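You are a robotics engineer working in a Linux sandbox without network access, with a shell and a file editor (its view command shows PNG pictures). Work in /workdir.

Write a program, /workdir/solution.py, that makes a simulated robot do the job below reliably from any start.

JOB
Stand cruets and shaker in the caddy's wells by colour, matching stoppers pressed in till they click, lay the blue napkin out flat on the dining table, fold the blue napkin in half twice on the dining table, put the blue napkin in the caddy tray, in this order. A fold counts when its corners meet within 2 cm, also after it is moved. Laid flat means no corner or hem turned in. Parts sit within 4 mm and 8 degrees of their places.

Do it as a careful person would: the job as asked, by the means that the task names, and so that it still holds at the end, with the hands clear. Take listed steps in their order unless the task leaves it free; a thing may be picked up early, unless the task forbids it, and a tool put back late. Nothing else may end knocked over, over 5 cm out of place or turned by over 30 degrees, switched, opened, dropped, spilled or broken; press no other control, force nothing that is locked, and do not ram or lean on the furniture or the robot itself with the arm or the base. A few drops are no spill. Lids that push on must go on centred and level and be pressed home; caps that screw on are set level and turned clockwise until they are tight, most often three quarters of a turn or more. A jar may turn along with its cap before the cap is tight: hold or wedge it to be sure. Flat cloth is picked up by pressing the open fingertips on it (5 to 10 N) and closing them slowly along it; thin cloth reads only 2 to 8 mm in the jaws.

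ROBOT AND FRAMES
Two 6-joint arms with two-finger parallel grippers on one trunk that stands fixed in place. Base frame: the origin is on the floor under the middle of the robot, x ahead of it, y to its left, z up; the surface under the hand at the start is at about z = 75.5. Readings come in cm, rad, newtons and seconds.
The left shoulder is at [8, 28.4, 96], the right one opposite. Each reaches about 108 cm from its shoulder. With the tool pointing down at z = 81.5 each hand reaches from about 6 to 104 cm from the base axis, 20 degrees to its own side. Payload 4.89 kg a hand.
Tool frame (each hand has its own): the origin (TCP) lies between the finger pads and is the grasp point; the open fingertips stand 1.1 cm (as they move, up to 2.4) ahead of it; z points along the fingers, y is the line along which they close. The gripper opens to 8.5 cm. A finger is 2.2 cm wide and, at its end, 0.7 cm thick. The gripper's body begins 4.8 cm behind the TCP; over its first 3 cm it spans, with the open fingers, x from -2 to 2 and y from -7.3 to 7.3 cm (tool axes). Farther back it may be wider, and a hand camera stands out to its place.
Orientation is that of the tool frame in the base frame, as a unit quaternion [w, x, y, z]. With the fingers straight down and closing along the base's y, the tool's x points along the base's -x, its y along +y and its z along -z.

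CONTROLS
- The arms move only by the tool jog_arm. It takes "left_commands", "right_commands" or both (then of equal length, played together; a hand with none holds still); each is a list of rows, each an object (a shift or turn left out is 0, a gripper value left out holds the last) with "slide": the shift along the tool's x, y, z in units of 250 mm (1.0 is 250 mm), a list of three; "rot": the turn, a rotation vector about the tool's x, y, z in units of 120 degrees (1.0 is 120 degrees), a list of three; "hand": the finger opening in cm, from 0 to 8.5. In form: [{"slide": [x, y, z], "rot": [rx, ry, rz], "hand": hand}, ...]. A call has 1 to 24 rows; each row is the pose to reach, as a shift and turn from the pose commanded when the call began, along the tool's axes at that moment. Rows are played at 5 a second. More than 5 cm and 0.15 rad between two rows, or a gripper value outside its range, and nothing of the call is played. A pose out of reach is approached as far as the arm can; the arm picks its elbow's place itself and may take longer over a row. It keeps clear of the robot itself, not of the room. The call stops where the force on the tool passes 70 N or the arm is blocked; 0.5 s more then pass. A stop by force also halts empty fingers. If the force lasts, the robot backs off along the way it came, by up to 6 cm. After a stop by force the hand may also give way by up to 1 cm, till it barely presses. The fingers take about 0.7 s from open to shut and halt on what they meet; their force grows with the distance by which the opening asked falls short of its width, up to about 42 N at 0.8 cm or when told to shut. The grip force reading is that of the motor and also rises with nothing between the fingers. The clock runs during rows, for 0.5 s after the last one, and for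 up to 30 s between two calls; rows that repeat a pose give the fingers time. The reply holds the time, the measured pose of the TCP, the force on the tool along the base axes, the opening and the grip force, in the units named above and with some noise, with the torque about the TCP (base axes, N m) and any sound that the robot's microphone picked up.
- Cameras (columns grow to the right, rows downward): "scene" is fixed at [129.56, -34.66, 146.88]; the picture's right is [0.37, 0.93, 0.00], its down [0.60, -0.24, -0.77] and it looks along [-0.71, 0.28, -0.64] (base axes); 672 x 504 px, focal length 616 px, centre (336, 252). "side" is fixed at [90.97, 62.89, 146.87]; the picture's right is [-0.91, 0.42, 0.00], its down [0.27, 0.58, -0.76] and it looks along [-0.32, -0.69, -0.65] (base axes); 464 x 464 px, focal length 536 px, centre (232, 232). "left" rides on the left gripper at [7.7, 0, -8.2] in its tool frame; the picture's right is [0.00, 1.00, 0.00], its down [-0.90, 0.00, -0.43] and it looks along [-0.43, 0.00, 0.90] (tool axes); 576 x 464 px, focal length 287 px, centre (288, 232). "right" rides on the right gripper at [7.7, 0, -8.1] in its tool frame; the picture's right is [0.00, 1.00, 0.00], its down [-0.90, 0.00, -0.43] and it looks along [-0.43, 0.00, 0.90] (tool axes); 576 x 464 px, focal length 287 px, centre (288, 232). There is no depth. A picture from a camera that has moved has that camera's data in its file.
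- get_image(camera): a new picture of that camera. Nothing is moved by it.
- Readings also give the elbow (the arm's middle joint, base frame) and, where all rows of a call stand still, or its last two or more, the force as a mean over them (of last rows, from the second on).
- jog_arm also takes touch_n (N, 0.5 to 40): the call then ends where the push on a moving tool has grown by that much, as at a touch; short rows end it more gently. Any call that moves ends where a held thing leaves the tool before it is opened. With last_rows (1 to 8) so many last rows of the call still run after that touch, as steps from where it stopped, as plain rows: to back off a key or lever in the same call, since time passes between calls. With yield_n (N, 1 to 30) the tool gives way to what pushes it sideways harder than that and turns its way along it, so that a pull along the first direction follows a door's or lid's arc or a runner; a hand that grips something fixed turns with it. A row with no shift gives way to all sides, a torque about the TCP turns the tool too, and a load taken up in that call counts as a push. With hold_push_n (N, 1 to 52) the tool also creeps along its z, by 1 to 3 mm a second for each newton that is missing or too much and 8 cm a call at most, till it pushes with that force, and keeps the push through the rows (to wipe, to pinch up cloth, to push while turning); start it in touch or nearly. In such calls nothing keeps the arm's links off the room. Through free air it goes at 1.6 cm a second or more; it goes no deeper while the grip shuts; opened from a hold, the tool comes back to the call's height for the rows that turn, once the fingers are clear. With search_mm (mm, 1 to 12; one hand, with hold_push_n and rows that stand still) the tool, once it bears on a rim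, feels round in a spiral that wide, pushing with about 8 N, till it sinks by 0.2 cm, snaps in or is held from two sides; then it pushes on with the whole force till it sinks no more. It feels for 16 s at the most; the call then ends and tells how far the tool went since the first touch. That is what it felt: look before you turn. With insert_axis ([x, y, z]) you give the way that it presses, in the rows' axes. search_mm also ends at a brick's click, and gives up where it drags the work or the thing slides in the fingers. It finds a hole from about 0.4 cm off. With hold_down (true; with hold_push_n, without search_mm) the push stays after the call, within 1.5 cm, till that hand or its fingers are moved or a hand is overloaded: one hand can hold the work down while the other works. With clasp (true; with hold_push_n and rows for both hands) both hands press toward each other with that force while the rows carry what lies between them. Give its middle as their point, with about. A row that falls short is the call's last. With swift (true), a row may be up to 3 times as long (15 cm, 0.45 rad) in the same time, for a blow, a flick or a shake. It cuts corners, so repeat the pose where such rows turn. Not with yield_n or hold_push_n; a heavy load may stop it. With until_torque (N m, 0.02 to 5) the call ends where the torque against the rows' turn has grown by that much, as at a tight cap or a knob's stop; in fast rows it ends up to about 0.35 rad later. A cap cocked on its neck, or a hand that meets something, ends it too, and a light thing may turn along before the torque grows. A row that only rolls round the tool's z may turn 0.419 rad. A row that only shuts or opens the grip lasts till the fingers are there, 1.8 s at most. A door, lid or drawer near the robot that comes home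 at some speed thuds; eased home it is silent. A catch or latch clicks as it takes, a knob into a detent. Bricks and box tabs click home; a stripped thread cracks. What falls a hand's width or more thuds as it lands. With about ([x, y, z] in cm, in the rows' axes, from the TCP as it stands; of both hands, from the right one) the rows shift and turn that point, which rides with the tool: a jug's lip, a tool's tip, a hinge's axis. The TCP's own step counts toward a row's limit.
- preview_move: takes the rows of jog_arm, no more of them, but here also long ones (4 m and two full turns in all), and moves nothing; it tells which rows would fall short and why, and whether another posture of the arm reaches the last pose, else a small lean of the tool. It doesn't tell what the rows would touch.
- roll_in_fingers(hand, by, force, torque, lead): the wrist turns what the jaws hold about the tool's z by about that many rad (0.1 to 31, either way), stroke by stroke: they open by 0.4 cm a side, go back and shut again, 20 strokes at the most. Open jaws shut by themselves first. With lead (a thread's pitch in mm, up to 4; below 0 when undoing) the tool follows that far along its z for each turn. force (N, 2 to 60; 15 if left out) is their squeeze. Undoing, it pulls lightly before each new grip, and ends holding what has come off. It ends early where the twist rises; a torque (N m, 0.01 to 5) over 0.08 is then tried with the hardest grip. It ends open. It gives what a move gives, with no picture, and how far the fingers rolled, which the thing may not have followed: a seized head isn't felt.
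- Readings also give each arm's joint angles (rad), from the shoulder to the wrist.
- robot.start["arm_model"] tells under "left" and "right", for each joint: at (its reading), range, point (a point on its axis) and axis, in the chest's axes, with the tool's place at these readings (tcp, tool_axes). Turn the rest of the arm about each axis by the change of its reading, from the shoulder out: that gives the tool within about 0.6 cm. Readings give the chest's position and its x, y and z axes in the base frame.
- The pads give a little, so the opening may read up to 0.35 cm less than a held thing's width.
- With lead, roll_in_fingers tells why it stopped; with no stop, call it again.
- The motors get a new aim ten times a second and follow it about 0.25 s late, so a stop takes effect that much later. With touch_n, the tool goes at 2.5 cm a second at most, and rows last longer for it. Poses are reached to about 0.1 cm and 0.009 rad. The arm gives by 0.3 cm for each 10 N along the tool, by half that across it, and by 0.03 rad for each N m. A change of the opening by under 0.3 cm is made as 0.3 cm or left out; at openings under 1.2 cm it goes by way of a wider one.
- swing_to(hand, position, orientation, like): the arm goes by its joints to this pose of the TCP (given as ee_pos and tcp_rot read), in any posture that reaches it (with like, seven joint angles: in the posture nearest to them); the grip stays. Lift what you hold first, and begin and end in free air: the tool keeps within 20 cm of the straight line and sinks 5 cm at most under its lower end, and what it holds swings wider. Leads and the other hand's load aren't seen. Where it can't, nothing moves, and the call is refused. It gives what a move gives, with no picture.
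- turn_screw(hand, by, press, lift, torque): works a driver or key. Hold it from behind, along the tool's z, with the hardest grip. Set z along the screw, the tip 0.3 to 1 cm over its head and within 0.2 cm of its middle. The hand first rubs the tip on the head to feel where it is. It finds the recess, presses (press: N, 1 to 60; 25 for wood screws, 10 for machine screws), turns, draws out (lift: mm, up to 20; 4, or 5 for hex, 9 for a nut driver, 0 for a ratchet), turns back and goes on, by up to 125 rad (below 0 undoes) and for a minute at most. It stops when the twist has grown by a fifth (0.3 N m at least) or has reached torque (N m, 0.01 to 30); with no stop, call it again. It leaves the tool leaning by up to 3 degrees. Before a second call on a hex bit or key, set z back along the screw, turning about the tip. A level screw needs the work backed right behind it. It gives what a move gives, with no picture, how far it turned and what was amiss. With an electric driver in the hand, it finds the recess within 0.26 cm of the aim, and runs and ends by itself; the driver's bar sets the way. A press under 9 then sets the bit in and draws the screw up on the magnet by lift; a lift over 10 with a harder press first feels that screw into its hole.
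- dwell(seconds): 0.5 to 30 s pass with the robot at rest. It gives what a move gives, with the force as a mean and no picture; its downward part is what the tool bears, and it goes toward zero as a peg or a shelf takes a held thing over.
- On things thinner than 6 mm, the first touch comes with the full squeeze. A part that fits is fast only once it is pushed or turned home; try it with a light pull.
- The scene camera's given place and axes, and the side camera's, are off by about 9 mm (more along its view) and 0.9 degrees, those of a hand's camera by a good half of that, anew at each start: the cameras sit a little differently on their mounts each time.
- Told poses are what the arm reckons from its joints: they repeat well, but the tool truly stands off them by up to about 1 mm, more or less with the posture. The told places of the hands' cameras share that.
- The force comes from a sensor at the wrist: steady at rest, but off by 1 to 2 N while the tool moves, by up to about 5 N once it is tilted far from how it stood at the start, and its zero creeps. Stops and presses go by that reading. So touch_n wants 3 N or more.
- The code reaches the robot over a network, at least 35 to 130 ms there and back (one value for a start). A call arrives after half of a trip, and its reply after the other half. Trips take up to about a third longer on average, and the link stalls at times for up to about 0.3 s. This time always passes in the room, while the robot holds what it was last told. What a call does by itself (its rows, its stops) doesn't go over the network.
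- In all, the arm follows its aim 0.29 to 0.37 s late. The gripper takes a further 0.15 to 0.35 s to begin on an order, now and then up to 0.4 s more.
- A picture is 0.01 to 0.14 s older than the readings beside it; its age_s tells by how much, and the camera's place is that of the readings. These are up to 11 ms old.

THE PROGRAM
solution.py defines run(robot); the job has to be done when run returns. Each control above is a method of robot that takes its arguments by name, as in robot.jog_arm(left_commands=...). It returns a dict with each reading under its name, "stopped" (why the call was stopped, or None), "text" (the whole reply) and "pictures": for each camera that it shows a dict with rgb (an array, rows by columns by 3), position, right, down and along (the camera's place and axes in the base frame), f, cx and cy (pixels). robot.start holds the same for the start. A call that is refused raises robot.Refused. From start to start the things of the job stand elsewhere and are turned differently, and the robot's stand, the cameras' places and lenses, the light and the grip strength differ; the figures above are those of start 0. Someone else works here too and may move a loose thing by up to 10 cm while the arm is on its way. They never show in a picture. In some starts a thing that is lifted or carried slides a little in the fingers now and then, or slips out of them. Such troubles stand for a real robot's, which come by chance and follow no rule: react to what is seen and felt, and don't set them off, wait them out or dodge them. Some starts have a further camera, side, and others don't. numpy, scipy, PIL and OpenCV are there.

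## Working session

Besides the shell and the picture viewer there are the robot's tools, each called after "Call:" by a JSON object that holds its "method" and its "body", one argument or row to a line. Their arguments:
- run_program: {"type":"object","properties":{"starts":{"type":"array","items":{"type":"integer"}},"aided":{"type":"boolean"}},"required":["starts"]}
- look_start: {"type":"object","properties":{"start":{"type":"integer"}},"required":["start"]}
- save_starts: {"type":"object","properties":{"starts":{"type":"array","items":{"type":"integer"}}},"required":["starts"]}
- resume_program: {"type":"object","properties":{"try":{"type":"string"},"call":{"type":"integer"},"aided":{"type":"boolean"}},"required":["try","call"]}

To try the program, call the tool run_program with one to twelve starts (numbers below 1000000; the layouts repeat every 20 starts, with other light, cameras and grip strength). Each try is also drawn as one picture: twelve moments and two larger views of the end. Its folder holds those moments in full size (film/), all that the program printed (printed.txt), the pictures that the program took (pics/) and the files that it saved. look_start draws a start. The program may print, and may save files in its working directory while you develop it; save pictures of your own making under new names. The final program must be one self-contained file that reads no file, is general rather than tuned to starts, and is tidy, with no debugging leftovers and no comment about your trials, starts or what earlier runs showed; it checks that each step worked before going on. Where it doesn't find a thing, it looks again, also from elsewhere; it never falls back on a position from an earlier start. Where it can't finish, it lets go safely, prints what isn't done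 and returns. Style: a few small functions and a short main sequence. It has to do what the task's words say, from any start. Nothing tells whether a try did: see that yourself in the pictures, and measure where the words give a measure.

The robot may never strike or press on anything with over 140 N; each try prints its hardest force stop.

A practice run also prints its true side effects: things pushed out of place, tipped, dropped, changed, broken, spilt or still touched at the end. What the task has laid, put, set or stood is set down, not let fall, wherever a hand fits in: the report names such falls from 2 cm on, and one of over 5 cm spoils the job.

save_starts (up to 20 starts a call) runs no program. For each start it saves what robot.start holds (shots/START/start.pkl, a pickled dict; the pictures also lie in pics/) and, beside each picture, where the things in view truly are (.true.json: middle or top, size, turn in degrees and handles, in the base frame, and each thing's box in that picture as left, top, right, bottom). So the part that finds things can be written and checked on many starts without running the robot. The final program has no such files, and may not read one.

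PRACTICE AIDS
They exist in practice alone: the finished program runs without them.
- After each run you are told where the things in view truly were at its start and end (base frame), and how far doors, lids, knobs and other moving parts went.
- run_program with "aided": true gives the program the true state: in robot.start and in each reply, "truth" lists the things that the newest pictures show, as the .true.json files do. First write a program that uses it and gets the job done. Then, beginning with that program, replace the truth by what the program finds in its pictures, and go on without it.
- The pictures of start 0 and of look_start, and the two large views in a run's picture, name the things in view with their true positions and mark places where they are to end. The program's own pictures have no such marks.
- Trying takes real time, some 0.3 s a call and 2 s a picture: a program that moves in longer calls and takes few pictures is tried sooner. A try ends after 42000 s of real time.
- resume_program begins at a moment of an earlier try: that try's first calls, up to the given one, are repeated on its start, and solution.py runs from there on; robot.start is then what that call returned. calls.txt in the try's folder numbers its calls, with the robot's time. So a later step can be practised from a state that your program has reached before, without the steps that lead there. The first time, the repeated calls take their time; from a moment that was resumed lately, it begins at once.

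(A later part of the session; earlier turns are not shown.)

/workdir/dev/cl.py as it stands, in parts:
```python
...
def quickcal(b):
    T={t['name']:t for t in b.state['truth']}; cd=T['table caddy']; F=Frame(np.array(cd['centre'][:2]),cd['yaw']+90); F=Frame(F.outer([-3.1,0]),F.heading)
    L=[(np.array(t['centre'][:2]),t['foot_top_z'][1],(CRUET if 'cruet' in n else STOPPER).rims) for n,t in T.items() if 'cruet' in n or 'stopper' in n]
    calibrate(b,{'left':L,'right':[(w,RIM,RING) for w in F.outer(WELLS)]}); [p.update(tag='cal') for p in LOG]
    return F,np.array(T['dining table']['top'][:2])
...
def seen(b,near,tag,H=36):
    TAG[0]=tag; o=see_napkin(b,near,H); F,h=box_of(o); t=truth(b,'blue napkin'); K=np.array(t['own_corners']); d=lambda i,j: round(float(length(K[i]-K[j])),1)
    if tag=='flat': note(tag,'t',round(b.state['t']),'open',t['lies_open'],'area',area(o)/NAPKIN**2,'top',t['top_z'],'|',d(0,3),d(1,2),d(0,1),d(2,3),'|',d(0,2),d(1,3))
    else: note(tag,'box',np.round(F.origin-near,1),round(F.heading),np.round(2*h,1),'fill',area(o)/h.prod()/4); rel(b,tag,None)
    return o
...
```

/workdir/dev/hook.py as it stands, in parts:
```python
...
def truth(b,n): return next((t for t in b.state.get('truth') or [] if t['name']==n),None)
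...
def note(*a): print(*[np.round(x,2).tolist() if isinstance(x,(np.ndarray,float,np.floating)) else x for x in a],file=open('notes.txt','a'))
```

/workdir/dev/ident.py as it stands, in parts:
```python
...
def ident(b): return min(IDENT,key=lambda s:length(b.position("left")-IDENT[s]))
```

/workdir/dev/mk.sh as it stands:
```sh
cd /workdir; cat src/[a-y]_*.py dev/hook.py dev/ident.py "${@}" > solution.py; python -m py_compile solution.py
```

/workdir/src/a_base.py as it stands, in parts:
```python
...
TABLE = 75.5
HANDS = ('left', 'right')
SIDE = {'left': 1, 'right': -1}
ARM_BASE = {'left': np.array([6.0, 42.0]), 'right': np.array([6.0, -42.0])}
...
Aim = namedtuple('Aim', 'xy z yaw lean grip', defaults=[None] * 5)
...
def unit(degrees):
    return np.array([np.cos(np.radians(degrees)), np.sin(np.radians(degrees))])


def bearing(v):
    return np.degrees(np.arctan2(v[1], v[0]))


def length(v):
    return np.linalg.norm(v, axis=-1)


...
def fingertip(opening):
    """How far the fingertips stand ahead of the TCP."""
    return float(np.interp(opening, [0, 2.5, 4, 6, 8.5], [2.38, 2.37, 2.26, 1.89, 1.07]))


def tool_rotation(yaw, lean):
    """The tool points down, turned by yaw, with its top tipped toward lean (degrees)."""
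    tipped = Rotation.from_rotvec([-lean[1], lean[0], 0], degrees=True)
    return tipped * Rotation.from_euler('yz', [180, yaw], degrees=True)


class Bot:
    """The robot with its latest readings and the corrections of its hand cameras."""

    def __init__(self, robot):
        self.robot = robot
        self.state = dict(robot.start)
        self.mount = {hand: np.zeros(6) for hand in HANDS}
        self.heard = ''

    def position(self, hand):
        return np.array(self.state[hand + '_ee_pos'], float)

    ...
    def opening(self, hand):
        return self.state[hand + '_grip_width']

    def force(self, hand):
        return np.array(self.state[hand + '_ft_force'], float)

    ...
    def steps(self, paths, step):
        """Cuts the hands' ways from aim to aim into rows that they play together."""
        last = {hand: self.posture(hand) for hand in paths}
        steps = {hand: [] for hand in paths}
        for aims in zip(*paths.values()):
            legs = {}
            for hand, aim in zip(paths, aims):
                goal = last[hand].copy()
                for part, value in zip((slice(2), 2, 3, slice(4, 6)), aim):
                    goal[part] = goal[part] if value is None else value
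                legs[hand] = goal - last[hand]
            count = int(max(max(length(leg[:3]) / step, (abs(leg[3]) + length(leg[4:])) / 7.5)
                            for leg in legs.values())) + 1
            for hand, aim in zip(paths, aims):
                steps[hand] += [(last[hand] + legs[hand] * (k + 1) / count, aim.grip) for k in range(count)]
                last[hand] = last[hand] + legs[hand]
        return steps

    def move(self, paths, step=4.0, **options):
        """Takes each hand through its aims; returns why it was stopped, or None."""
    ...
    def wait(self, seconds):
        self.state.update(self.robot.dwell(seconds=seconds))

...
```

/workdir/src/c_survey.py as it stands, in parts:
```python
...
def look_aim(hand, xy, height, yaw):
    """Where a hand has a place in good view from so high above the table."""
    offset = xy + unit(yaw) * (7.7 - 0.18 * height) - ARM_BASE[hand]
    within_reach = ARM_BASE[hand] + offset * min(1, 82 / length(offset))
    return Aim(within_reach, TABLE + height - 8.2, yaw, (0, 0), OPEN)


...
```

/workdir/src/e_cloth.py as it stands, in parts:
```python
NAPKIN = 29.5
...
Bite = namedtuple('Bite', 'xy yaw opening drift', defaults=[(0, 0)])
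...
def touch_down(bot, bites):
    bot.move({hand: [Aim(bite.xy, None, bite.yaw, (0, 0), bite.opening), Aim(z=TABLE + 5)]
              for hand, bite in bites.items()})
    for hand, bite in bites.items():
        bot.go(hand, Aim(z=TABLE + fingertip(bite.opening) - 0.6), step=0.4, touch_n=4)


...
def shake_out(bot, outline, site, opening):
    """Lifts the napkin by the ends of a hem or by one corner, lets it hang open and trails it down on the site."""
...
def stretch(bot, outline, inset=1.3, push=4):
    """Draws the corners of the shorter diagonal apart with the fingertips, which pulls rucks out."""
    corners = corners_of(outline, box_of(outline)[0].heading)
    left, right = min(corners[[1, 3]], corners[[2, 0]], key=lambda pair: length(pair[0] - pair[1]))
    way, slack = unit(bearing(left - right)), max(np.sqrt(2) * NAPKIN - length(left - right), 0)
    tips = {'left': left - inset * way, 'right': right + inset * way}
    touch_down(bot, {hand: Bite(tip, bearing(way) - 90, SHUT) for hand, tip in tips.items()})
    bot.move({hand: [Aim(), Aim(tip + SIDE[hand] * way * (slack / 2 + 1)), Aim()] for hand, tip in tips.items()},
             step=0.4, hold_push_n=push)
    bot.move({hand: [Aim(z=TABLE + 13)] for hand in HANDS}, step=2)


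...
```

Call:
{"method": "run_program", "body": {
  "starts": [0,2,8,9,15,18,12],
  "aided": true
}}

```text
start 0: the program ran to its end; ended at 294 s after 127 calls; force stops 0; side effects: blue napkin is still touched; picture: runs/026_start0/film.png
truly, at the start (base frame, cm): table caddy middle [66.0, -36.0, 77.0], turned -90.0 degrees; soy cruet middle [63.3, 21.5, 80.0], turned -90.0 degrees; vinegar cruet middle [70.8, 30.5, 80.0], turned -90.0 degrees; chili cruet middle [70.8, 21.5, 80.0], turned -90.0 degrees; sesame shaker middle [63.3, 30.5, 79.2], turned -90.0 degrees; black stopper middle [55.8, 31.6, 77.0], turned -90.0 degrees; white stopper middle [55.8, 20.6, 77.0], turned -90.0 degrees; red stopper middle [55.8, 26.1, 77.0], turned -90.0 degrees; blue napkin middle [66.5, -2.9, 77.4], its own corners [[57.6, -9.1, 75.7], [60.0, -0.1, 75.6], [64.3, 11.3, 77.3], [77.2, -8.7, 75.6]], 33% lying open; dining table top [85.0, -5.0, 75.5], turned 90.0 degrees; caddy tray top [62.9, -36.0, 76.1], turned -90.0 degrees; yellow drying tray middle [62.8, 26.0, 76.0], turned -90.0 degrees
truly, at the end (base frame, cm): table caddy middle [66.0, -36.0, 77.0], turned -90.0 degrees; soy cruet middle [63.3, 21.5, 80.0], turned -90.0 degrees; vinegar cruet middle [70.8, 30.5, 80.0], turned -90.0 degrees; chili cruet middle [70.8, 21.5, 80.0], turned -90.0 degrees; sesame shaker middle [63.3, 30.5, 79.2], turned -90.0 degrees; black stopper middle [55.8, 31.6, 77.0], turned -90.0 degrees; white stopper middle [55.8, 20.6, 77.0], turned -90.0 degrees; red stopper middle [55.8, 26.1, 77.0], turned -90.0 degrees; blue napkin middle [71.5, 5.9, 106.3], its own corners [[68.1, 10.3, 103.5], [75.2, 0.3, 96.9], [77.0, 5.8, 96.9], [69.9, 6.4, 103.3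]], 9% lying open; dining table top [85.0, -5.0, 75.5], turned 90.0 degrees; caddy tray top [62.9, -36.0, 76.1], turned -90.0 degrees; yellow drying tray middle [62.8, 26.0, 76.0], turned -90.0 degrees
TROUBLE an arm did not get to where it was sent

start 2: the program ran to its end; ended at 28 s after 18 calls; force stops 0; side effects: none; picture: runs/026_start2/film.png
truly, at the start (base frame, cm): table caddy middle [76.0, -36.0, 77.0], turned -90.0 degrees; soy cruet middle [74.6, 22.7, 80.0], turned -91.0 degrees; vinegar cruet middle [82.2, 31.7, 80.0], turned -91.0 degrees; chili cruet middle [82.1, 22.7, 80.0], turned -91.0 degrees; sesame shaker middle [74.7, 31.7, 79.2], turned -91.0 degrees; black stopper middle [67.2, 32.8, 77.0], turned -91.0 degrees; white stopper middle [67.1, 21.8, 77.0], turned -91.0 degrees; red stopper middle [67.2, 27.3, 77.0], turned -91.0 degrees; blue napkin middle [76.5, -2.9, 77.4], its own corners [[67.6, -9.1, 75.7], [70.0, -0.1, 75.6], [74.3, 11.3, 77.3], [87.2, -8.7, 75.6]], 33% lying open; dining table top [95.0, -5.0, 75.5], turned 90.0 degrees; caddy tray top [72.9, -36.0, 76.1], turned -90.0 degrees; yellow drying tray middle [74.2, 27.2, 76.0], turned -91.0 degrees
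truly, at the end (base frame, cm): table caddy middle [76.0, -36.0, 77.0], turned -90.0 degrees; soy cruet middle [74.6, 22.7, 80.0], turned -91.0 degrees; vinegar cruet middle [82.2, 31.7, 80.0], turned -91.0 degrees; chili cruet middle [82.1, 22.7, 80.0], turned -91.0 degrees; sesame shaker middle [74.7, 31.7, 79.2], turned -91.0 degrees; black stopper middle [67.2, 32.8, 77.0], turned -91.0 degrees; white stopper middle [67.1, 21.8, 77.0], turned -91.0 degrees; red stopper middle [67.2, 27.3, 77.0], turned -91.0 degrees; blue napkin middle [76.5, -2.9, 77.4], its own corners [[67.6, -9.1, 75.7], [70.0, -0.1, 75.6], [74.3, 11.3, 77.3], [87.2, -8.7, 75.6]], 33% lying open; dining table top [95.0, -5.0, 75.5], turned 90.0 degrees; caddy tray top [72.9, -36.0, 76.1], turned -90.0 degrees; yellow drying tray middle [74.2, 27.2, 76.0], turned -91.0 degrees
TROUBLE an arm did not get to where it was sent

start 8: the program ran to its end; ended at 170 s after 66 calls; force stops 0; side effects: blue napkin is still touched; picture: runs/026_start8/film.png
truly, at the start (base frame, cm): table caddy middle [76.0, -41.0, 77.0], turned -90.0 degrees; soy cruet middle [76.2, 16.9, 80.0], turned -94.0 degrees; vinegar cruet middle [84.3, 25.4, 80.0], turned -94.0 degrees; chili cruet middle [83.7, 16.4, 80.0], turned -94.0 degrees; sesame shaker middle [76.8, 25.9, 79.2], turned -94.0 degrees; black stopper middle [69.3, 27.3, 77.0], turned -94.0 degrees; white stopper middle [68.7, 16.4, 77.0], turned -94.0 degrees; red stopper middle [69.0, 21.9, 77.0], turned -94.0 degrees; blue napkin middle [76.5, -7.9, 77.4], its own corners [[67.6, -14.1, 75.7], [70.0, -5.1, 75.6], [74.3, 6.3, 77.3], [87.2, -13.7, 75.6]], 33% lying open; dining table top [95.0, -10.0, 75.5],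 turned 90.0 degrees; caddy tray top [72.9, -41.0, 76.1], turned -90.0 degrees; yellow drying tray middle [76.0, 21.4, 76.0], turned -94.0 degrees
truly, at the end (base frame, cm): table caddy middle [76.0, -41.0, 77.0], turned -90.0 degrees; soy cruet middle [76.2, 16.9, 80.0], turned -94.0 degrees; vinegar cruet middle [84.3, 25.4, 80.0], turned -94.0 degrees; chili cruet middle [83.7, 16.4, 80.0], turned -94.0 degrees; sesame shaker middle [76.8, 25.9, 79.2], turned -94.0 degrees; black stopper middle [69.3, 27.3, 77.0], turned -94.0 degrees; white stopper middle [68.7, 16.4, 77.0], turned -94.0 degrees; red stopper middle [69.0, 21.9, 77.0], turned -94.0 degrees; blue napkin middle [83.1, -9.5, 93.4], its own corners [[82.6, -19.4, 104.4], [78.5, 0.7, 101.2], [80.2, 3.6, 80.8], [88.0, -23.6, 80.4]], 19% lying open; dining table top [95.0, -10.0, 75.5], turned 90.0 degrees; caddy tray top [72.9, -41.0, 76.1], turned -90.0 degrees; yellow drying tray middle [76.0, 21.4, 76.0], turned -94.0 degrees
TROUBLE an arm did not get to where it was sent

start 9: the program ran to its end; ended at 312 s after 131 calls; force stops 0; side effects: blue napkin is still touched; picture: runs/026_start9/film.png
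truly, at the start (base frame, cm): table caddy middle [64.9, -46.1, 77.0], turned -90.0 degrees; soy cruet middle [65.6, 12.5, 80.0], turned -87.0 degrees; vinegar cruet middle [72.7, 21.9, 80.0], turned -87.0 degrees; chili cruet middle [73.1, 12.9, 80.0], turned -87.0 degrees; sesame shaker middle [65.2, 21.5, 79.2], turned -87.0 degrees; black stopper middle [57.6, 22.1, 77.0], turned -87.0 degrees; white stopper middle [58.2, 11.1, 77.0], turned -87.0 degrees; red stopper middle [57.9, 16.6, 77.0], turned -87.0 degrees; blue napkin middle [66.5, -12.9, 77.4], its own corners [[57.6, -19.1, 75.7], [60.0, -10.1, 75.6], [64.3, 1.3, 77.3], [77.2, -18.7, 75.6]], 33% lying open; dining table top [85.0, -15.0, 75.5], turned 90.0 degrees; caddy tray top [61.8, -46.1, 76.1], turned -90.0 degrees; yellow drying tray middle [64.9, 17.0, 76.0], turned -87.0 degrees
truly, at the end (base frame, cm): table caddy middle [64.9, -46.1, 77.0], turned -90.0 degrees; soy cruet middle [65.6, 12.5, 80.0], turned -87.0 degrees; vinegar cruet middle [72.7, 21.9, 80.0], turned -87.0 degrees; chili cruet middle [73.1, 12.9, 80.0], turned -87.0 degrees; sesame shaker middle [65.2, 21.5, 79.2], turned -87.0 degrees; black stopper middle [57.6, 22.1, 77.0], turned -87.0 degrees; white stopper middle [58.2, 11.1, 77.0], turned -87.0 degrees; red stopper middle [57.9, 16.6, 77.0], turned -87.0 degrees; blue napkin middle [78.1, -15.6, 100.4], its own corners [[70.9, -9.9, 86.6], [77.2, -24.0, 100.2], [82.7, -24.2, 110.0], [78.6, -1.9, 107.5]], 21% lying open; dining table top [85.0, -15.0, 75.5], turned 90.0 degrees; caddy tray top [61.8, -46.1, 76.1], turned -90.0 degrees; yellow drying tray middle [64.9, 17.0, 76.0], turned -87.0 degrees
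TROUBLE an arm did not get to where it was sent

start 15: the program ran to its end; ended at 162 s after 70 calls; force stops 0; side effects: blue napkin is still touched; picture: runs/026_start15/film.png
truly, at the start (base frame, cm): table caddy middle [65.0, -47.3, 77.0], turned -85.0 degrees; soy cruet middle [65.5, 12.3, 80.0], turned -93.0 degrees; vinegar cruet middle [73.3, 21.0, 80.0], turned -93.0 degrees; chili cruet middle [72.9, 12.0, 80.0], turned -93.0 degrees; sesame shaker middle [65.9, 21.3, 79.2], turned -93.0 degrees; black stopper middle [58.4, 22.6, 77.0], turned -93.0 degrees; white stopper middle [57.9, 11.7, 77.0], turned -93.0 degrees; red stopper middle [58.2, 17.2, 77.0], turned -93.0 degrees; blue napkin middle [66.5, -12.8, 77.4], its own corners [[57.6, -19.1, 75.7], [60.0, -10.1, 75.6], [64.3, 1.4, 77.3], [77.2, -18.6, 75.6]], 33% lying open; dining table top [85.0, -15.0, 75.5], turned 90.0 degrees; caddy tray top [61.9, -47.6, 76.1], turned -85.0 degrees; yellow drying tray middle [65.2, 16.8, 76.0], turned -93.0 degrees
truly, at the end (base frame, cm): table caddy middle [57.6, -48.0, 77.0], turned -86.0 degrees; soy cruet middle [65.5, 12.3, 80.0], turned -93.0 degrees; vinegar cruet middle [73.3, 21.0, 80.0], turned -93.0 degrees; chili cruet middle [72.9, 12.0, 80.0], turned -93.0 degrees; sesame shaker middle [65.9, 21.3, 79.2], turned -93.0 degrees; black stopper middle [58.4, 22.6, 77.0], turned -93.0 degrees; white stopper middle [57.9, 11.7, 77.0], turned -93.0 degrees; red stopper middle [58.2, 17.2, 77.0], turned -93.0 degrees; blue napkin middle [80.9, -13.6, 95.6], its own corners [[79.7, -26.0, 104.2], [77.0, -2.3, 103.4], [80.3, 2.1, 83.9], [84.1, -26.7, 80.5]], 23% lying open; dining table top [85.0, -15.0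, 75.5], turned 90.0 degrees; caddy tray top [54.5, -48.2, 76.1], turned -86.0 degrees; yellow drying tray middle [65.2, 16.8, 76.0], turned -93.0 degrees
TROUBLE an arm did not get to where it was sent

start 18: the program ran to its end; ended at 805 s after 345 calls; force stops 0; side effects: none; picture: runs/026_start18/film.png
truly, at the start (base frame, cm): table caddy middle [66.0, -26.0, 77.0], turned -90.0 degrees; soy cruet middle [65.1, 32.7, 80.0], turned -78.0 degrees; vinegar cruet middle [70.6, 43.0, 80.0], turned -78.0 degrees; chili cruet middle [72.5, 34.2, 80.0], turned -78.0 degrees; sesame shaker middle [63.3, 41.5, 79.2], turned -78.0 degrees; black stopper middle [55.7, 40.9, 77.0], turned -78.0 degrees; white stopper middle [58.0, 30.1, 77.0], turned -78.0 degrees; red stopper middle [56.9, 35.5, 77.0], turned -78.0 degrees; blue napkin middle [66.5, 7.1, 77.4], its own corners [[57.6, 0.9, 75.7], [60.0, 9.9, 75.6], [64.3, 21.3, 77.3], [77.2, 1.3, 75.6]], 33% lying open; dining table top [85.0, 5.0, 75.5], turned 90.0 degrees; caddy tray top [62.9, -26.0, 76.1], turned -90.0 degrees; yellow drying tray middle [63.7, 37.0, 76.0], turned -78.0 degrees
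truly, at the end (base frame, cm): table caddy middle [66.0, -26.0, 77.0], turned -90.0 degrees; soy cruet middle [65.1, 32.7, 80.0], turned -78.0 degrees; vinegar cruet middle [70.6, 43.0, 80.0], turned -78.0 degrees; chili cruet middle [72.5, 34.2, 80.0], turned -78.0 degrees; sesame shaker middle [63.3, 41.5, 79.2], turned -78.0 degrees; black stopper middle [55.7, 40.9, 77.0], turned -78.0 degrees; white stopper middle [58.0, 30.1, 77.0], turned -78.0 degrees; red stopper middle [56.9, 35.5, 77.0], turned -78.0 degrees; blue napkin middle [64.3, 3.6, 75.9], its own corners [[50.6, -10.4, 75.6], [52.9, 17.9, 76.3], [74.8, 16.2, 75.6], [72.6, -7.6, 75.6]], 80% lying open; dining table top [85.0, 5.0, 75.5], turned 90.0 degrees; caddy tray top [62.9, -26.0, 76.1], turned -90.0 degrees; yellow drying tray middle [63.7, 37.0, 76.0], turned -78.0 degrees
TROUBLE not flat

start 12: the program ran to its end; ended at 29 s after 18 calls; force stops 0; side effects: none; picture: runs/026_start12/film.png
truly, at the start (base frame, cm): table caddy middle [70.0, -27.4, 77.0], turned -95.0 degrees; soy cruet middle [68.0, 32.0, 80.0], turned -116.0 degrees; vinegar cruet middle [78.7, 36.8, 80.0], turned -116.0 degrees; chili cruet middle [74.8, 28.7, 80.0], turned -116.0 degrees; sesame shaker middle [71.9, 40.1, 79.2], turned -116.0 degrees; black stopper middle [65.6, 44.3, 77.0], turned -116.0 degrees; white stopper middle [60.8, 34.4, 77.0], turned -116.0 degrees; red stopper middle [63.2, 39.3, 77.0], turned -116.0 degrees; blue napkin middle [71.5, 7.1, 77.4], its own corners [[62.6, 0.9, 75.7], [65.0, 9.9, 75.6], [69.3, 21.3, 77.3], [82.2, 1.3, 75.6]], 33% lying open; dining table top [90.0, 5.0, 75.5], turned 90.0 degrees; caddy tray top [66.9, -27.2, 76.1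], turned -95.0 degrees; yellow drying tray middle [69.5, 36.3, 76.0], turned -116.0 degrees
truly, at the end (base frame, cm): table caddy middle [70.0, -27.4, 77.0], turned -95.0 degrees; soy cruet middle [68.0, 32.0, 80.0], turned -116.0 degrees; vinegar cruet middle [78.7, 36.8, 80.0], turned -116.0 degrees; chili cruet middle [74.8, 28.7, 80.0], turned -116.0 degrees; sesame shaker middle [71.9, 40.1, 79.2], turned -116.0 degrees; black stopper middle [65.6, 44.3, 77.0], turned -116.0 degrees; white stopper middle [60.8, 34.4, 77.0], turned -116.0 degrees; red stopper middle [63.2, 39.3, 77.0], turned -116.0 degrees; blue napkin middle [71.5, 7.1, 77.4], its own corners [[62.6, 0.9, 75.7], [65.0, 9.9, 75.6], [69.3, 21.3, 77.3], [82.2, 1.3, 75.6]], 33% lying open; dining table top [90.0, 5.0, 75.5], turned 90.0 degrees; caddy tray top [66.9, -27.2, 76.1], turned -95.0 degrees; yellow drying tray middle [69.5, 36.3, 76.0], turned -116.0 degrees
TROUBLE an arm did not get to where it was sent
```

```bash
cd /workdir; for s in 0 2 8 9 15 18 12; do echo == $s; cut -c1-200 runs/026_start$s/notes.txt | head -48; done
```

```text
== 0
((0.8, 4), 7, 'corner', 4.5, 7, 1)
flat t 25 open 0.33 area 0.33 top 81.7 | 19.6 12.3 9.3 23.9 | 21.5 19.2
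  gather [('left', 51, 0.2), ('right', 40, 0.2)]
  taut 21.84
flat t 68 open 0.89 area 0.89 top 77.7 | 28.6 24.3 28.8 26.3 | 38.0 38.2
flat t 88 open 0.95 area 0.94 top 76.7 | 29.3 28.4 29.1 28.2 | 38.9 42.3
flat t 109 open 0.94 area 0.93 top 76.4 | 28.9 29.3 29.1 29.2 | 42.3 40.1
flat t 128 open 0.95 area 0.95 top 76.2 | 29.2 29.2 29.3 28.9 | 40.5 42.0
  gather [('left', -87, 0.36), ('right', 93, 0.2)]
REL hang AD 1.8(1.3 -0.2 -1.2) BC 2.9(2.1 -1.4 1.4) top 93.0 0.2 0.2
half box [-0.6, 0.4] -44 [15.2, 29.9] fill 0.94
REL half AD 1.9(1.7 -0.8 0.0) BC 1.2(-0.4 1.1 0.2) top 76.9 8.51 8.48
  gather [('left', -45, 0.39), ('right', 135, 0.28)]
REL hang AD 2.3(0.4 -1.6 1.6) BC 2.2(2.2 0.2 0.3) AB 3.5(1.7 -2.7 1.5) DC 3.6(3.5 -0.9 0.2) MAX 5.0 top 93.8 0.36 0.28
quarter box [-0.9, 1.0] 1 [15.9, 16.1] fill 0.89
REL quarter AD 2.9(-1.9 -2.2 0.0) BC 0.3(0.0 0.3 0.1) AB 3.6(-1.6 -3.2 0.2) DC 0.8(0.3 -0.7 0.3) MAX 3.6 top 77.7 8.48 8.48
  gather [('right', 44, 0.25)]
REL pinch3 AD 2.2(-1.9 -1.2 0.0) BC 2.4(1.1 1.1 1.8) AB 4.0(-4.0 0.0 0.1) DC 3.1(-1.0 2.3 1.9) MAX 4.0 top 77.6 8.48 0.25
REL hang3 AD 2.9(0.8 2.7 0.7) BC 2.4(-1.4 -1.5 1.2) top 100.5 8.48 0.25
moved box [0.4, 0.1] 5 [14.9, 19.1] fill 0.8
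REL moved AD 2.8(0.3 2.8 0.0) BC 3.5(1.3 -3.2 -0.1) AB 13.8(12.2 -6.3 1.8) DC 18.1(13.2 -12.3 1.7) MAX 18.1 top 79.3 8.48 8.51
  gather [('right', 40, 0.31)]
REL pinch3 AD 2.9(0.3 2.9 0.0) BC 0.7(-0.2 -0.5 -0.4) AB 13.3(11.7 -6.1 2.0) DC 14.8(11.2 -9.5 1.6) MAX 14.8 top 79.3 8.48 0.31
REL hang3 AD 3.7(1.3 -3.3 0.9) BC 0.9(0.5 0.7 -0.4) top 101.7 8.48 0.28
moved box [-1.5, -2.9] 7 [19.6, 14.7] fill 0.71
REL moved AD 2.1(-1.6 -1.4 0.2) BC 3.0(0.3 2.5 1.7) AB 11.3(7.6 -8.4 0.0) DC 10.6(9.5 -4.5 1.5) MAX 11.6 top 80.0 8.48 8.51
flat t 278 open 0.24 area 0.23 top 80.0 | 2.1 3.0 11.3 10.6 | 10.0 11.6
  gather [('right', -69, 0.31)]
TROUBLE an arm did not get to where it was sent
== 2
((1.3, 4), 7, 'corner', 6, 8, 1)
flat t 25 open 0.33 area 0.33 top 81.7 | 19.6 12.3 9.3 23.9 | 21.5 19.2
TROUBLE an arm did not get to where it was sent
== 8
((2, 4), 6, 'corner', 6, 8, 0)
flat t 25 open 0.33 area 0.33 top 81.7 | 19.6 12.3 9.3 23.9 | 21.5 19.2
  gather [('left', 51, 0.19), ('right', 40, 0.25)]
  taut 24.56
flat t 80 open 0.95 area 0.95 top 76.8 | 28.5 26.2 28.5 25.7 | 37.6 39.2
flat t 101 open 0.93 area 0.91 top 77.4 | 28.5 28.1 29.1 26.0 | 36.7 42.1
flat t 124 open 0.91 area 0.91 top 76.8 | 28.4 28.3 28.8 26.6 | 40.0 39.1
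flat t 145 open 0.95 area 0.94 top 76.5 | 28.8 28.7 29.1 28.2 | 39.3 41.9
  gather [('left', 46, 0.19), ('right', -37, 0.19)]
TROUBLE an arm did not get to where it was sent
== 9
((1.3, 7), 6, 'corner', 8.5, 7.5, 0)
flat t 27 open 0.33 area 0.33 top 81.7 | 19.6 12.3 9.3 23.9 | 21.5 19.2
  gather [('left', 52, 0.17), ('right', 41, 0.2)]
  taut 22.28
flat t 70 open 0.89 area 0.9 top 77.9 | 28.0 26.5 28.8 27.4 | 40.3 37.9
flat t 91 open 0.95 area 0.94 top 76.3 | 29.1 28.5 29.0 28.9 | 39.5 42.1
flat t 112 open 0.94 area 0.94 top 76.9 | 28.7 29.1 29.2 29.1 | 42.1 40.0
flat t 133 open 0.97 area 0.96 top 76.4 | 29.0 29.3 29.6 29.2 | 40.7 42.0
  gather [('left', -86, 0.2), ('right', 94, 0.2)]
REL hang AD 2.9(2.6 0.0 -1.3) BC 3.7(2.2 0.0 3.0) top 92.9 0.2 0.2
half box [-0.6, -0.2] 41 [31.0, 16.2] fill 0.89
REL half AD 2.6(2.6 0.1 0.4) BC 3.8(-1.2 3.6 0.1) top 77.3 8.47 8.53
  gather [('left', -50, 0.27), ('right', 130, 0.27)]
REL hang AD 4.4(-1.0 -2.2 3.7) BC 4.0(2.0 3.5 -0.3) AB 3.0(-0.4 0.3 3.0) DC 6.6(2.6 6.0 -1.0) MAX 6.6 top 92.5 0.24 0.27
quarter box [0.0, 0.5] 6 [16.5, 17.8] fill 0.85
REL quarter AD 4.9(-4.0 -2.8 0.0) BC 3.2(0.8 3.1 0.1) AB 2.9(-2.9 -0.1 0.2) DC 6.1(1.9 5.8 0.3) MAX 6.1 top 77.9 8.53 8.53
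  gather [('right', -126, 0.95)]
REL pinch3 AD 4.0(-2.3 -2.8 1.6) BC 3.4(1.3 3.0 1.0) AB 2.3(-2.0 -1.1 0.1) DC 5.0(1.6 4.7 -0.5) MAX 5.0 top 78.3 8.53 0.95
REL hang3 AD 20.2(3.7 -8.5 -18.0) BC 3.1(1.4 2.6 0.9) AB 3.4(-0.6 -1.9 2.7) DC 23.7(-2.9 9.2 21.6) MAX 23.7 top 100.4 8.53 0.95
moved box [-0.1, -0.3] -16 [16.8, 16.2] fill 0.81
REL moved AD 6.8(-2.1 -6.5 0.0) BC 3.7(3.4 0.5 1.4) AB 3.8(0.3 -3.8 -0.3) DC 6.7(5.8 3.2 1.1) MAX 6.8 top 80.3 8.53 8.53
  gather [('right', 43, 0.37)]
REL pinch3 AD 7.3(-1.4 -7.2 0.0) BC 2.4(1.1 2.1 0.4) AB 2.0(-0.8 -1.7 0.6) DC 7.9(1.7 7.6 1.0) MAX 7.9 top 80.3 8.53 0.37
REL hang3 AD 18.9(-3.8 6.7 -17.3) BC 2.3(-0.8 -2.1 0.3) AB 2.4(0.6 1.4 1.9) DC 21.2(3.6 -7.4 19.5) MAX 21.2 top 102.5 8.53 0.31
moved box [2.7, 2.1] 6 [15.7, 24.1] fill 0.66
REL moved AD 18.4(-10.4 15.1 1.1) BC 6.1(2.7 -5.5 -0.4) AB 3.2(2.8 -0.6 1.5) DC 26.5(15.9 -21.2 0.0) MAX 26.5 top 79.0 8.53 8.47
flat t 282 open 0.29 area 0.28 top 79.0 | 18.4 6.1 3.2 26.5 | 8.3 20.5
  gather [('left', 28, 0.41), ('right', -56, 0.2)]
  taut 24.24
TROUBLE an arm did not get to where it was sent
== 15
((0.8, 7), 8, 'spine', 4.2, 5, 1)
flat t 26 open 0.33 area 0.33 top 81.7 | 19.6 12.4 9.3 23.9 | 21.6 19.2
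  gather [('left', 52, 0.15), ('right', 41, 0.19)]
  taut 24.2
flat t 71 open 0.93 area 0.94 top 77.3 | 27.9 28.4 28.8 26.5 | 40.0 38.8
flat t 92 open 0.94 area 0.93 top 76.5 | 29.0 28.9 29.0 28.7 | 39.5 42.2
flat t 113 open 0.95 area 0.94 top 76.5 | 28.8 29.4 29.3 29.4 | 42.3 40.4
flat t 134 open 0.95 area 0.94 top 76.4 | 29.1 28.9 29.1 29.2 | 40.2 42.1
  gather [('left', 49, 0.19), ('right', -39, 0.15)]
  taut 22.93
TROUBLE an arm did not get to where it was sent
== 18
((1.3, 4), 8, 'open', 4.5, 7, 1)
flat t 26 open 0.33 area 0.33 top 81.7 | 19.6 12.3 9.3 23.9 | 21.5 19.2
  gather [('left', 51, 0.16), ('right', 40, 0.2)]
  taut 22.38
flat t 67 open 0.96 area 0.95 top 76.6 | 28.6 27.9 28.5 28.8 | 40.9 39.6
flat t 85 open 0.93 area 0.93 top 76.4 | 28.8 28.2 29.0 28.2 | 38.7 42.0
flat t 105 open 0.93 area 0.93 top 76.9 | 28.5 29.1 29.1 29.1 | 42.3 39.6
flat t 124 open 0.96 area 0.96 top 76.3 | 29.0 29.1 29.5 29.0 | 40.5 41.8
  gather [('left', -84, 0.2), ('right', 96, 0.64)]
REL hang AD 2.4(1.9 -0.5 -1.3) BC 2.8(2.4 -1.5 0.1) top 92.5 0.2 0.2
half box [-0.5, -0.5] -45 [15.4, 30.2] fill 0.92
REL half AD 1.7(1.6 -0.4 0.2) BC 0.4(0.3 0.2 0.1) top 77.0 8.52 8.52
  gather [('left', -44, 0.76), ('right', 136, 0.0)]
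SHORT left [58.5, 10.56, 93.98, -90.0, -0.74, 0.3] [58.5, 8.81, 82.71, -44.31, -0.81, 0.45] stopped in row 3 (right hand): the held thing left the tool; the commanded pose is now the measured one
SHORT right [58.5, 0.44, 93.98, 90.0, 0.72, -0.66] [65.82, 1.72, 82.6, 135.69, 1.14, -0.84] stopped in row 3 (right hand): the held thing left the tool; the commanded pose is now the measured one
EMPTY 0.0 0.0
REL hang AD 1.7(1.6 -0.5 0.2) BC 0.5(0.4 0.3 0.2) top 77.1 0.0 0.0
quarter box [-3.4, -0.6] -43 [14.8, 30.2] fill 0.85
REL quarter AD 1.2(1.2 -0.2 0.2) BC 0.4(-0.1 0.3 0.3) top 77.5 8.52 8.52
  gather [('right', -132, 0.48)]
REL pinch3 AD 1.3(1.3 0.3 0.0) BC 0.3(-0.2 0.0 0.2) top 78.1 8.52 0.48
REL hang3 AD 1.3(0.3 0.2 1.3) BC 3.8(3.2 -0.8 1.8) AB 1.9(-1.5 -1.2 0.2) DC 2.7(1.4 -2.2 0.7) MAX 3.8 top 94.5 8.52 0.24
moved box [1.3, 0.6] 0 [14.0, 22.9] fill 0.72
REL moved AD 2.8(1.2 -2.5 0.0) BC 1.7(1.5 0.7 -0.1) AB 0.6(-0.5 -0.4 0.1) DC 2.8(-0.2 2.8 0.0) MAX 2.8 top 79.8 8.52 8.48
  gather [('right', -96, 0.28)]
REL pinch3 AD 2.9(1.6 -2.4 0.0) BC 1.6(1.5 0.6 -0.2) AB 1.0(0.5 0.8 0.2) DC 3.8(0.4 3.8 0.0) MAX 3.8 top 79.9 8.52 0.28
REL hang3 AD 2.6(0.7 -1.3 2.2) BC 3.2(2.3 1.8 1.4) AB 3.2(1.4 -2.3 1.8) DC 3.3(3.0 0.8 1.0) MAX 4.9 top 94.5 8.52 0.28
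moved box [0.4, 1.3] 6 [15.4, 20.5] fill 0.71
REL moved AD 4.0(3.8 -1.1 -0.2) BC 1.4(1.1 0.9 0.0) AB 1.9(1.8 -0.6 -0.1) DC 1.7(-0.9 1.4 0.1) MAX 4.0 top 80.2 8.52 8.52
flat t 263 open 0.25 area 0.25 top 80.2 | 4.0 1.4 1.9 1.7 | 2.9 2.1
  gather [('left', 53, 0.4), ('right', 70, 0.44)]
  taut 17.66
flat t 310 open 0.36 area 0.36 top 78.1 | 0.6 8.6 11.8 14.5 | 15.0 11.2
  gather [('left', -35, 0.32), ('right', -68, 0.52)]
  taut 19.51
flat t 356 open 0.33 area 0.34 top 78.2 | 4.1 3.1 18.8 22.1 | 20.3 20.9
  gather [('left', -40, 0.48), ('right', 45, 0.36)]
  taut 19.11
flat t 402 open 0.39 area 0.39 top 78.2 | 2.8 16.7 16.3 20.9 | 21.1 18.2
  gather [('left', -42, 0.28), ('right', 30, 0.56)]
  taut 21.23
flat t 450 open 0.43 area 0.44 top 78.4 | 3.1 19.1 19.7 20.6 | 20.7 21.7
  gather [('left', -38, 0.28), ('right', -50, 0.52)]
  taut 19.5
flat t 497 open 0.42 area 0.42 top 79.0 | 7.2 20.8 21.4 16.5 | 12.6 16.5
  gather [('left', 65, 0.2), ('right', -3, 0.52)]
  taut 20.2
flat t 543 open 0.46 area 0.46 top 78.8 | 7.7 23.4 26.5 15.3 | 15.5 19.0
== 12
((2, 7), 7, 'corner', 4.5, 7, 0)
flat t 26 open 0.33 area 0.32 top 81.7 | 19.6 12.3 9.3 23.9 | 21.5 19.2
TROUBLE an arm did not get to where it was sent
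```

```bash
cd /workdir/dev; python sh.py 026_start0,026_start9,026_start18 'flat#1,flat#2,flat#3,flat#4,half,quarter' 260 19
```

```text
(no output)
```

View /workdir/dev/m0.png

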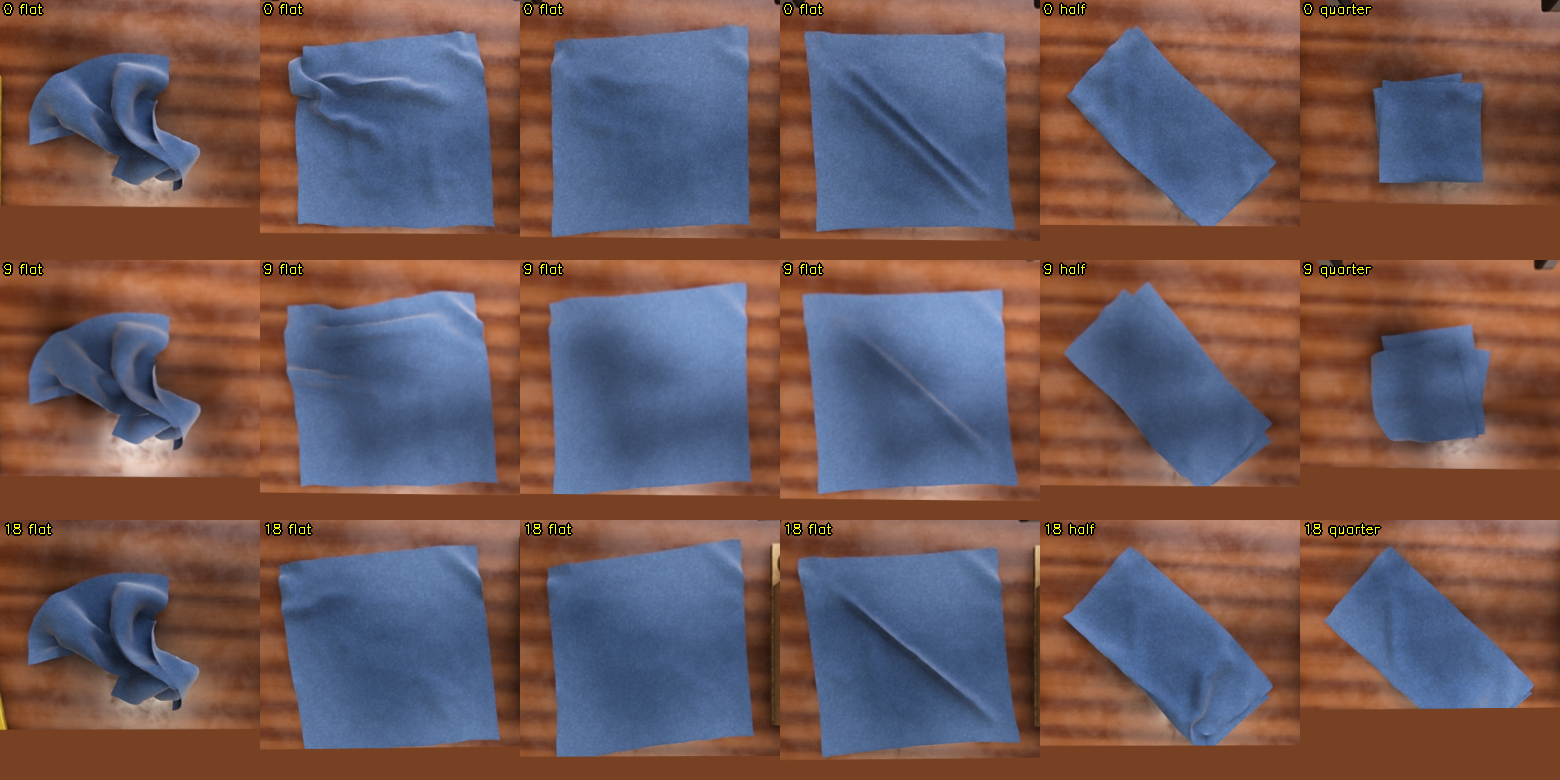

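```bash
cd /workdir; python - <<'E'
import pickle,numpy as np
st=pickle.load(open('shots/0/start.pkl','rb')); M=st['arm_model']['right']
print(M.keys() if isinstance(M,dict) else type(M))
for j in M['joints']: print({k:(np.round(v,2).tolist() if not isinstance(v,str) else v) for k,v in j.items()})
print(M['tcp'])
E
tail -4 runs/026_start2/calls.txt; ls runs/026_start2
```

```text
dict_keys(['at', 'range', 'point', 'axis', 'slides', 'tcp', 'tool_axes'])
15 23.0 s get_image
16 24.6 s jog_arm
17 24.6 s get_image
18 28.1 s jog_arm
calls.txt
film
film.png
log.pkl
notes.txt
pics
printed.txt
solution.pyTraceback (most recent call last):
  File "<stdin>", line 4, in <module>
KeyError: 'joints'
```

```bash
cd /workdir; python - <<'E'
import pickle,numpy as np
st=pickle.load(open('shots/0/start.pkl','rb')); M=st['arm_model']['right']
for k in M: print(k,np.round(np.array(M[k],float),2).tolist())
P=np.array(M['point']); print(np.linalg.norm(np.diff(np.vstack([P,M['tcp']]),axis=0),axis=1))
E
cd dev; python - <<'E'
import cv2
im=cv2.imread('/workdir/runs/026_start2/film.png'); print(im.shape); h=im.shape[0]; cv2.imwrite('m0.png',cv2.resize(im[int(h*.55):],None,fx=.7,fy=.7))
E
```

```text
at [0.18, 0.3, 0.0, 1.38, 1.68, 1.57, 0.18]
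range [[-2.97, 2.97], [-1.66, 1.95], [0.0, 0.0], [0.03, 2.86], [-1.15, 4.76], [-2.97, 2.97], [-3.05, 3.05]]
point [[6.0, -42.0, 0.0], [3.52, -28.42, 0.0], [3.52, -28.42, 0.0], [18.24, -39.06, 40.6], [56.56, -32.06, 36.17], [54.28, -19.57, 36.17], [64.1, -17.76, 26.16]]
axis [[0.0, 0.0, 1.0], [-0.18, 0.98, 0.0], [0.0, 0.0, 0.0], [-0.18, 0.98, 0.0], [0.18, -0.98, 0.0], [-0.98, -0.18, 0.0], [-0.0, 0.0, -1.0]]
slides [0.0, 0.0, 0.0, 0.0, 0.0, 0.0, 0.0]
tcp [64.09, -17.75, 11.96]
tool_axes [[-1.0, 0.0, 0.0], [0.0, 1.0, 0.0], [-0.0, 0.0, -1.0]]
[13.80459344  0.         44.47749993 39.20519481 12.69639713 14.13890378
 14.20000704]
(1000, 1280, 3)
```

View /workdir/dev/m0.png

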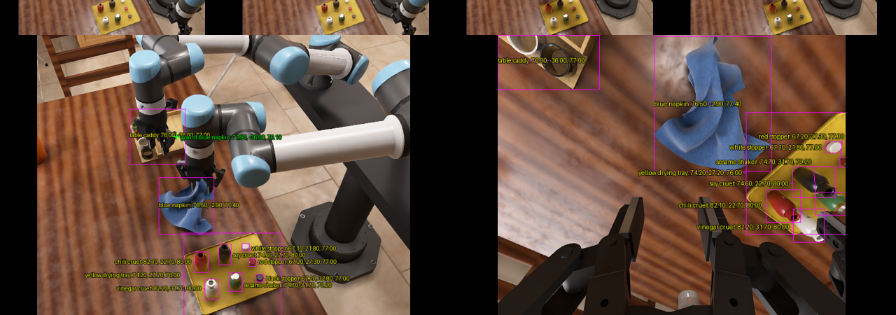

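```bash
cd /workdir; python - <<'E'
s=open('src/a_base.py').read()
s=s.replace('''class Bot:
''','''def stooped(hand, pose):
    """The pose with the tool leaning toward its arm as far as it takes to reach it."""
    pose = pose.copy()
    for _ in range(40):
        wrist = pose[:3] + tool_rotation(0, pose[4:]).apply([0, 0, -24.2])
        inward = ARM_BASE[hand] - wrist[:2]
        if np.hypot(length(inward) - 10.7, wrist[2] - 96) < 80.5:
            break
        pose[4:] += unit(bearing(inward))
    return pose


class Bot:
''')
s=s.replace('''        steps = {hand: [] for hand in paths}
        for aims in zip(*paths.values()):
            legs = {}
            for hand, aim in zip(paths, aims):
                goal = last[hand].copy()
                for part, value in zip((slice(2), 2, 3, slice(4, 6)), aim):
                    goal[part] = goal[part] if value is None else value
                legs[hand] = goal - last[hand]
''','''        goals = {hand: pose.copy() for hand, pose in last.items()}
        steps = {hand: [] for hand in paths}
        for aims in zip(*paths.values()):
            for goal, aim in zip(goals.values(), aims):
                for part, value in zip((slice(2), 2, 3, slice(4, 6)), aim):
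                    goal[part] = goal[part] if value is None else value
            legs = {hand: stooped(hand, goals[hand]) - last[hand] for hand in paths}
''')
open('src/a_base.py','w').write(s)
s=open('src/e_cloth.py').read()
s=s.replace("way * (slack / 2 + 1))","way * slack / 2)").replace("max(np.sqrt(2) * NAPKIN - length(left - right), 0)","max(np.sqrt(2) * NAPKIN - length(left - right), 0) + 0.3")
s=s.replace("[Aim(bite.xy, None, bite.yaw, (0, 0), bite.opening), Aim(z=TABLE + 5)]","[Aim(bite.xy, TABLE + 13, bite.yaw, (0, 0), bite.opening), Aim(z=TABLE + 4.5)]")
open('src/e_cloth.py','w').write(s)
s=open('src/c_survey.py').read()
s=s.replace('''    offset = xy + unit(yaw) * (7.7 - 0.18 * height) - ARM_BASE[hand]
    within_reach = ARM_BASE[hand] + offset * min(1, 82 / length(offset))
    return Aim(within_reach, TABLE''','''    return Aim(xy + unit(yaw) * (7.7 - 0.18 * height), TABLE''')
open('src/c_survey.py','w').write(s)
E
cat > dev/e35.py <<'E'
def KK(b): b.wait(.5); return np.array(truth(b,'blue napkin')['own_corners'])
def tstretch(b,n=2):
    for _ in range(n):
        K=KK(b)[:,:2]; o=np.vstack([np.linspace(K[i],K[(i+1)%4],30) for i in range(4)]); stretch(b,o)
def bite(b,bites,push,comp,rate=1.5):
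    touch_down(b,bites); z={h:b.position(h)[2] for h in bites}
    b.move({h:[Aim()]*4 for h in bites},hold_push_n=push)
    tq={h:(round(float(np.array(b.state[h+'_torque'])[:2]@unit(q.yaw))*100/(q.opening/2+.35),1),round(b.force(h)[2],1)) for h,q in bites.items()}
    count=int(rate*max(q.opening for q in bites.values()))
    b.move({h:[Aim(z=b.position(h)[2]+comp*(fingertip(g)-fingertip(q.opening)),grip=g) for g in (q.opening,*np.linspace(q.opening,1.3,count),0,0)] for h,q in bites.items()},hold_push_n=push)
    return tq
def undo(b,bites,push=6):
    b.move({h:[Aim(grip=g) for g in (0,*np.arange(1.3,q.opening,.7),*[min(q.opening+.3,8.5)]*3)] for h,q in bites.items()},hold_push_n=push)
    b.move({h:[Aim(z=TABLE+10)] for h in bites},step=2)
def job(b):
    s=ident(b); rng=np.random.default_rng(s)
    caddy,tb=quickcal(b); e=tb[0]-40; site=np.array([e+17.5,tb[1]+0.5])
    shake_out(b,seen(b,site,'flat'),site,4); o=seen(b,site,'flat'); tstretch(b); o=seen(b,site,'flat'); tstretch(b); o=seen(b,site,'flat')
    VS=[(3,7,1),(3,15,1),(3,25,1),(4,7,1),(4,15,1),(4,25,1),(5.5,7,1),(5.5,7,0),(5.5,15,1),(5.5,25,1),(8.5,8,1),(8.5,15,1)]
    for k,i in enumerate(rng.permutation(len(VS))):
        W,push,comp=VS[i]; K=KK(b); off=[0,-5,5,-2.5,2.5,-7.5,7.5][k%7]/29.4+.5
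        sides=sorted([(0,3),(1,2)],key=lambda p:-K[list(p),1].mean()); across=unit(bearing(K[list(sides[0])].mean(0)-K[list(sides[1])].mean(0)))
        bites={h:Bite((K[p[0]]*(1-off)+K[p[1]]*off)[:2]-SIDE[h]*2*across,bearing(across)-90-90*SIDE[h],W) for h,p in zip(HANDS,sides)}
        tq=bite(b,bites,push,comp); w={h:b.opening(h) for h in HANDS}; K2=KK(b)
        b.move({h:[Aim(z=b.position(h)[2]+2.5)] for h in HANDS},step=1); w2={h:b.opening(h) for h in HANDS}
        for h,p in zip(HANDS,sides):
            u=unit(bearing(K[p[1]]-K[p[0]])); d=(K2-K)[:,:2]@u
            note('BITE',W,push,comp,h,'near %.1f far %.1f mismatch %.1f'%(d[p[0]],-d[p[1]],d[p[0]]+d[p[1]]),'w',w[h],w2[h],'imb',*tq[h])
        b.move({h:[Aim(z=b.position(h)[2]-2.3)] for h in HANDS},step=1); undo(b,bites); tstretch(b)
        if k%4==3: seen(b,site,'flat')
E
sh dev/mk.sh dev/cl.py dev/e35.py; python dev/mock.py 0; tail -3 /tmp/mock/notes.txt
```

```text
mock ok 390 calls
BITE 3 15 1 left near 0.0 far -0.0 mismatch 0.0 w 0.3 0.3 imb 0.0 0.0
BITE 3 15 1 right near 0.0 far -0.0 mismatch 0.0 w 0.3 0.3 imb 0.0 0.0
flat t 390 open 0.33 area 0.38 top 81.7 | 19.6 12.3 9.3 23.9 | 21.5 19.2
```

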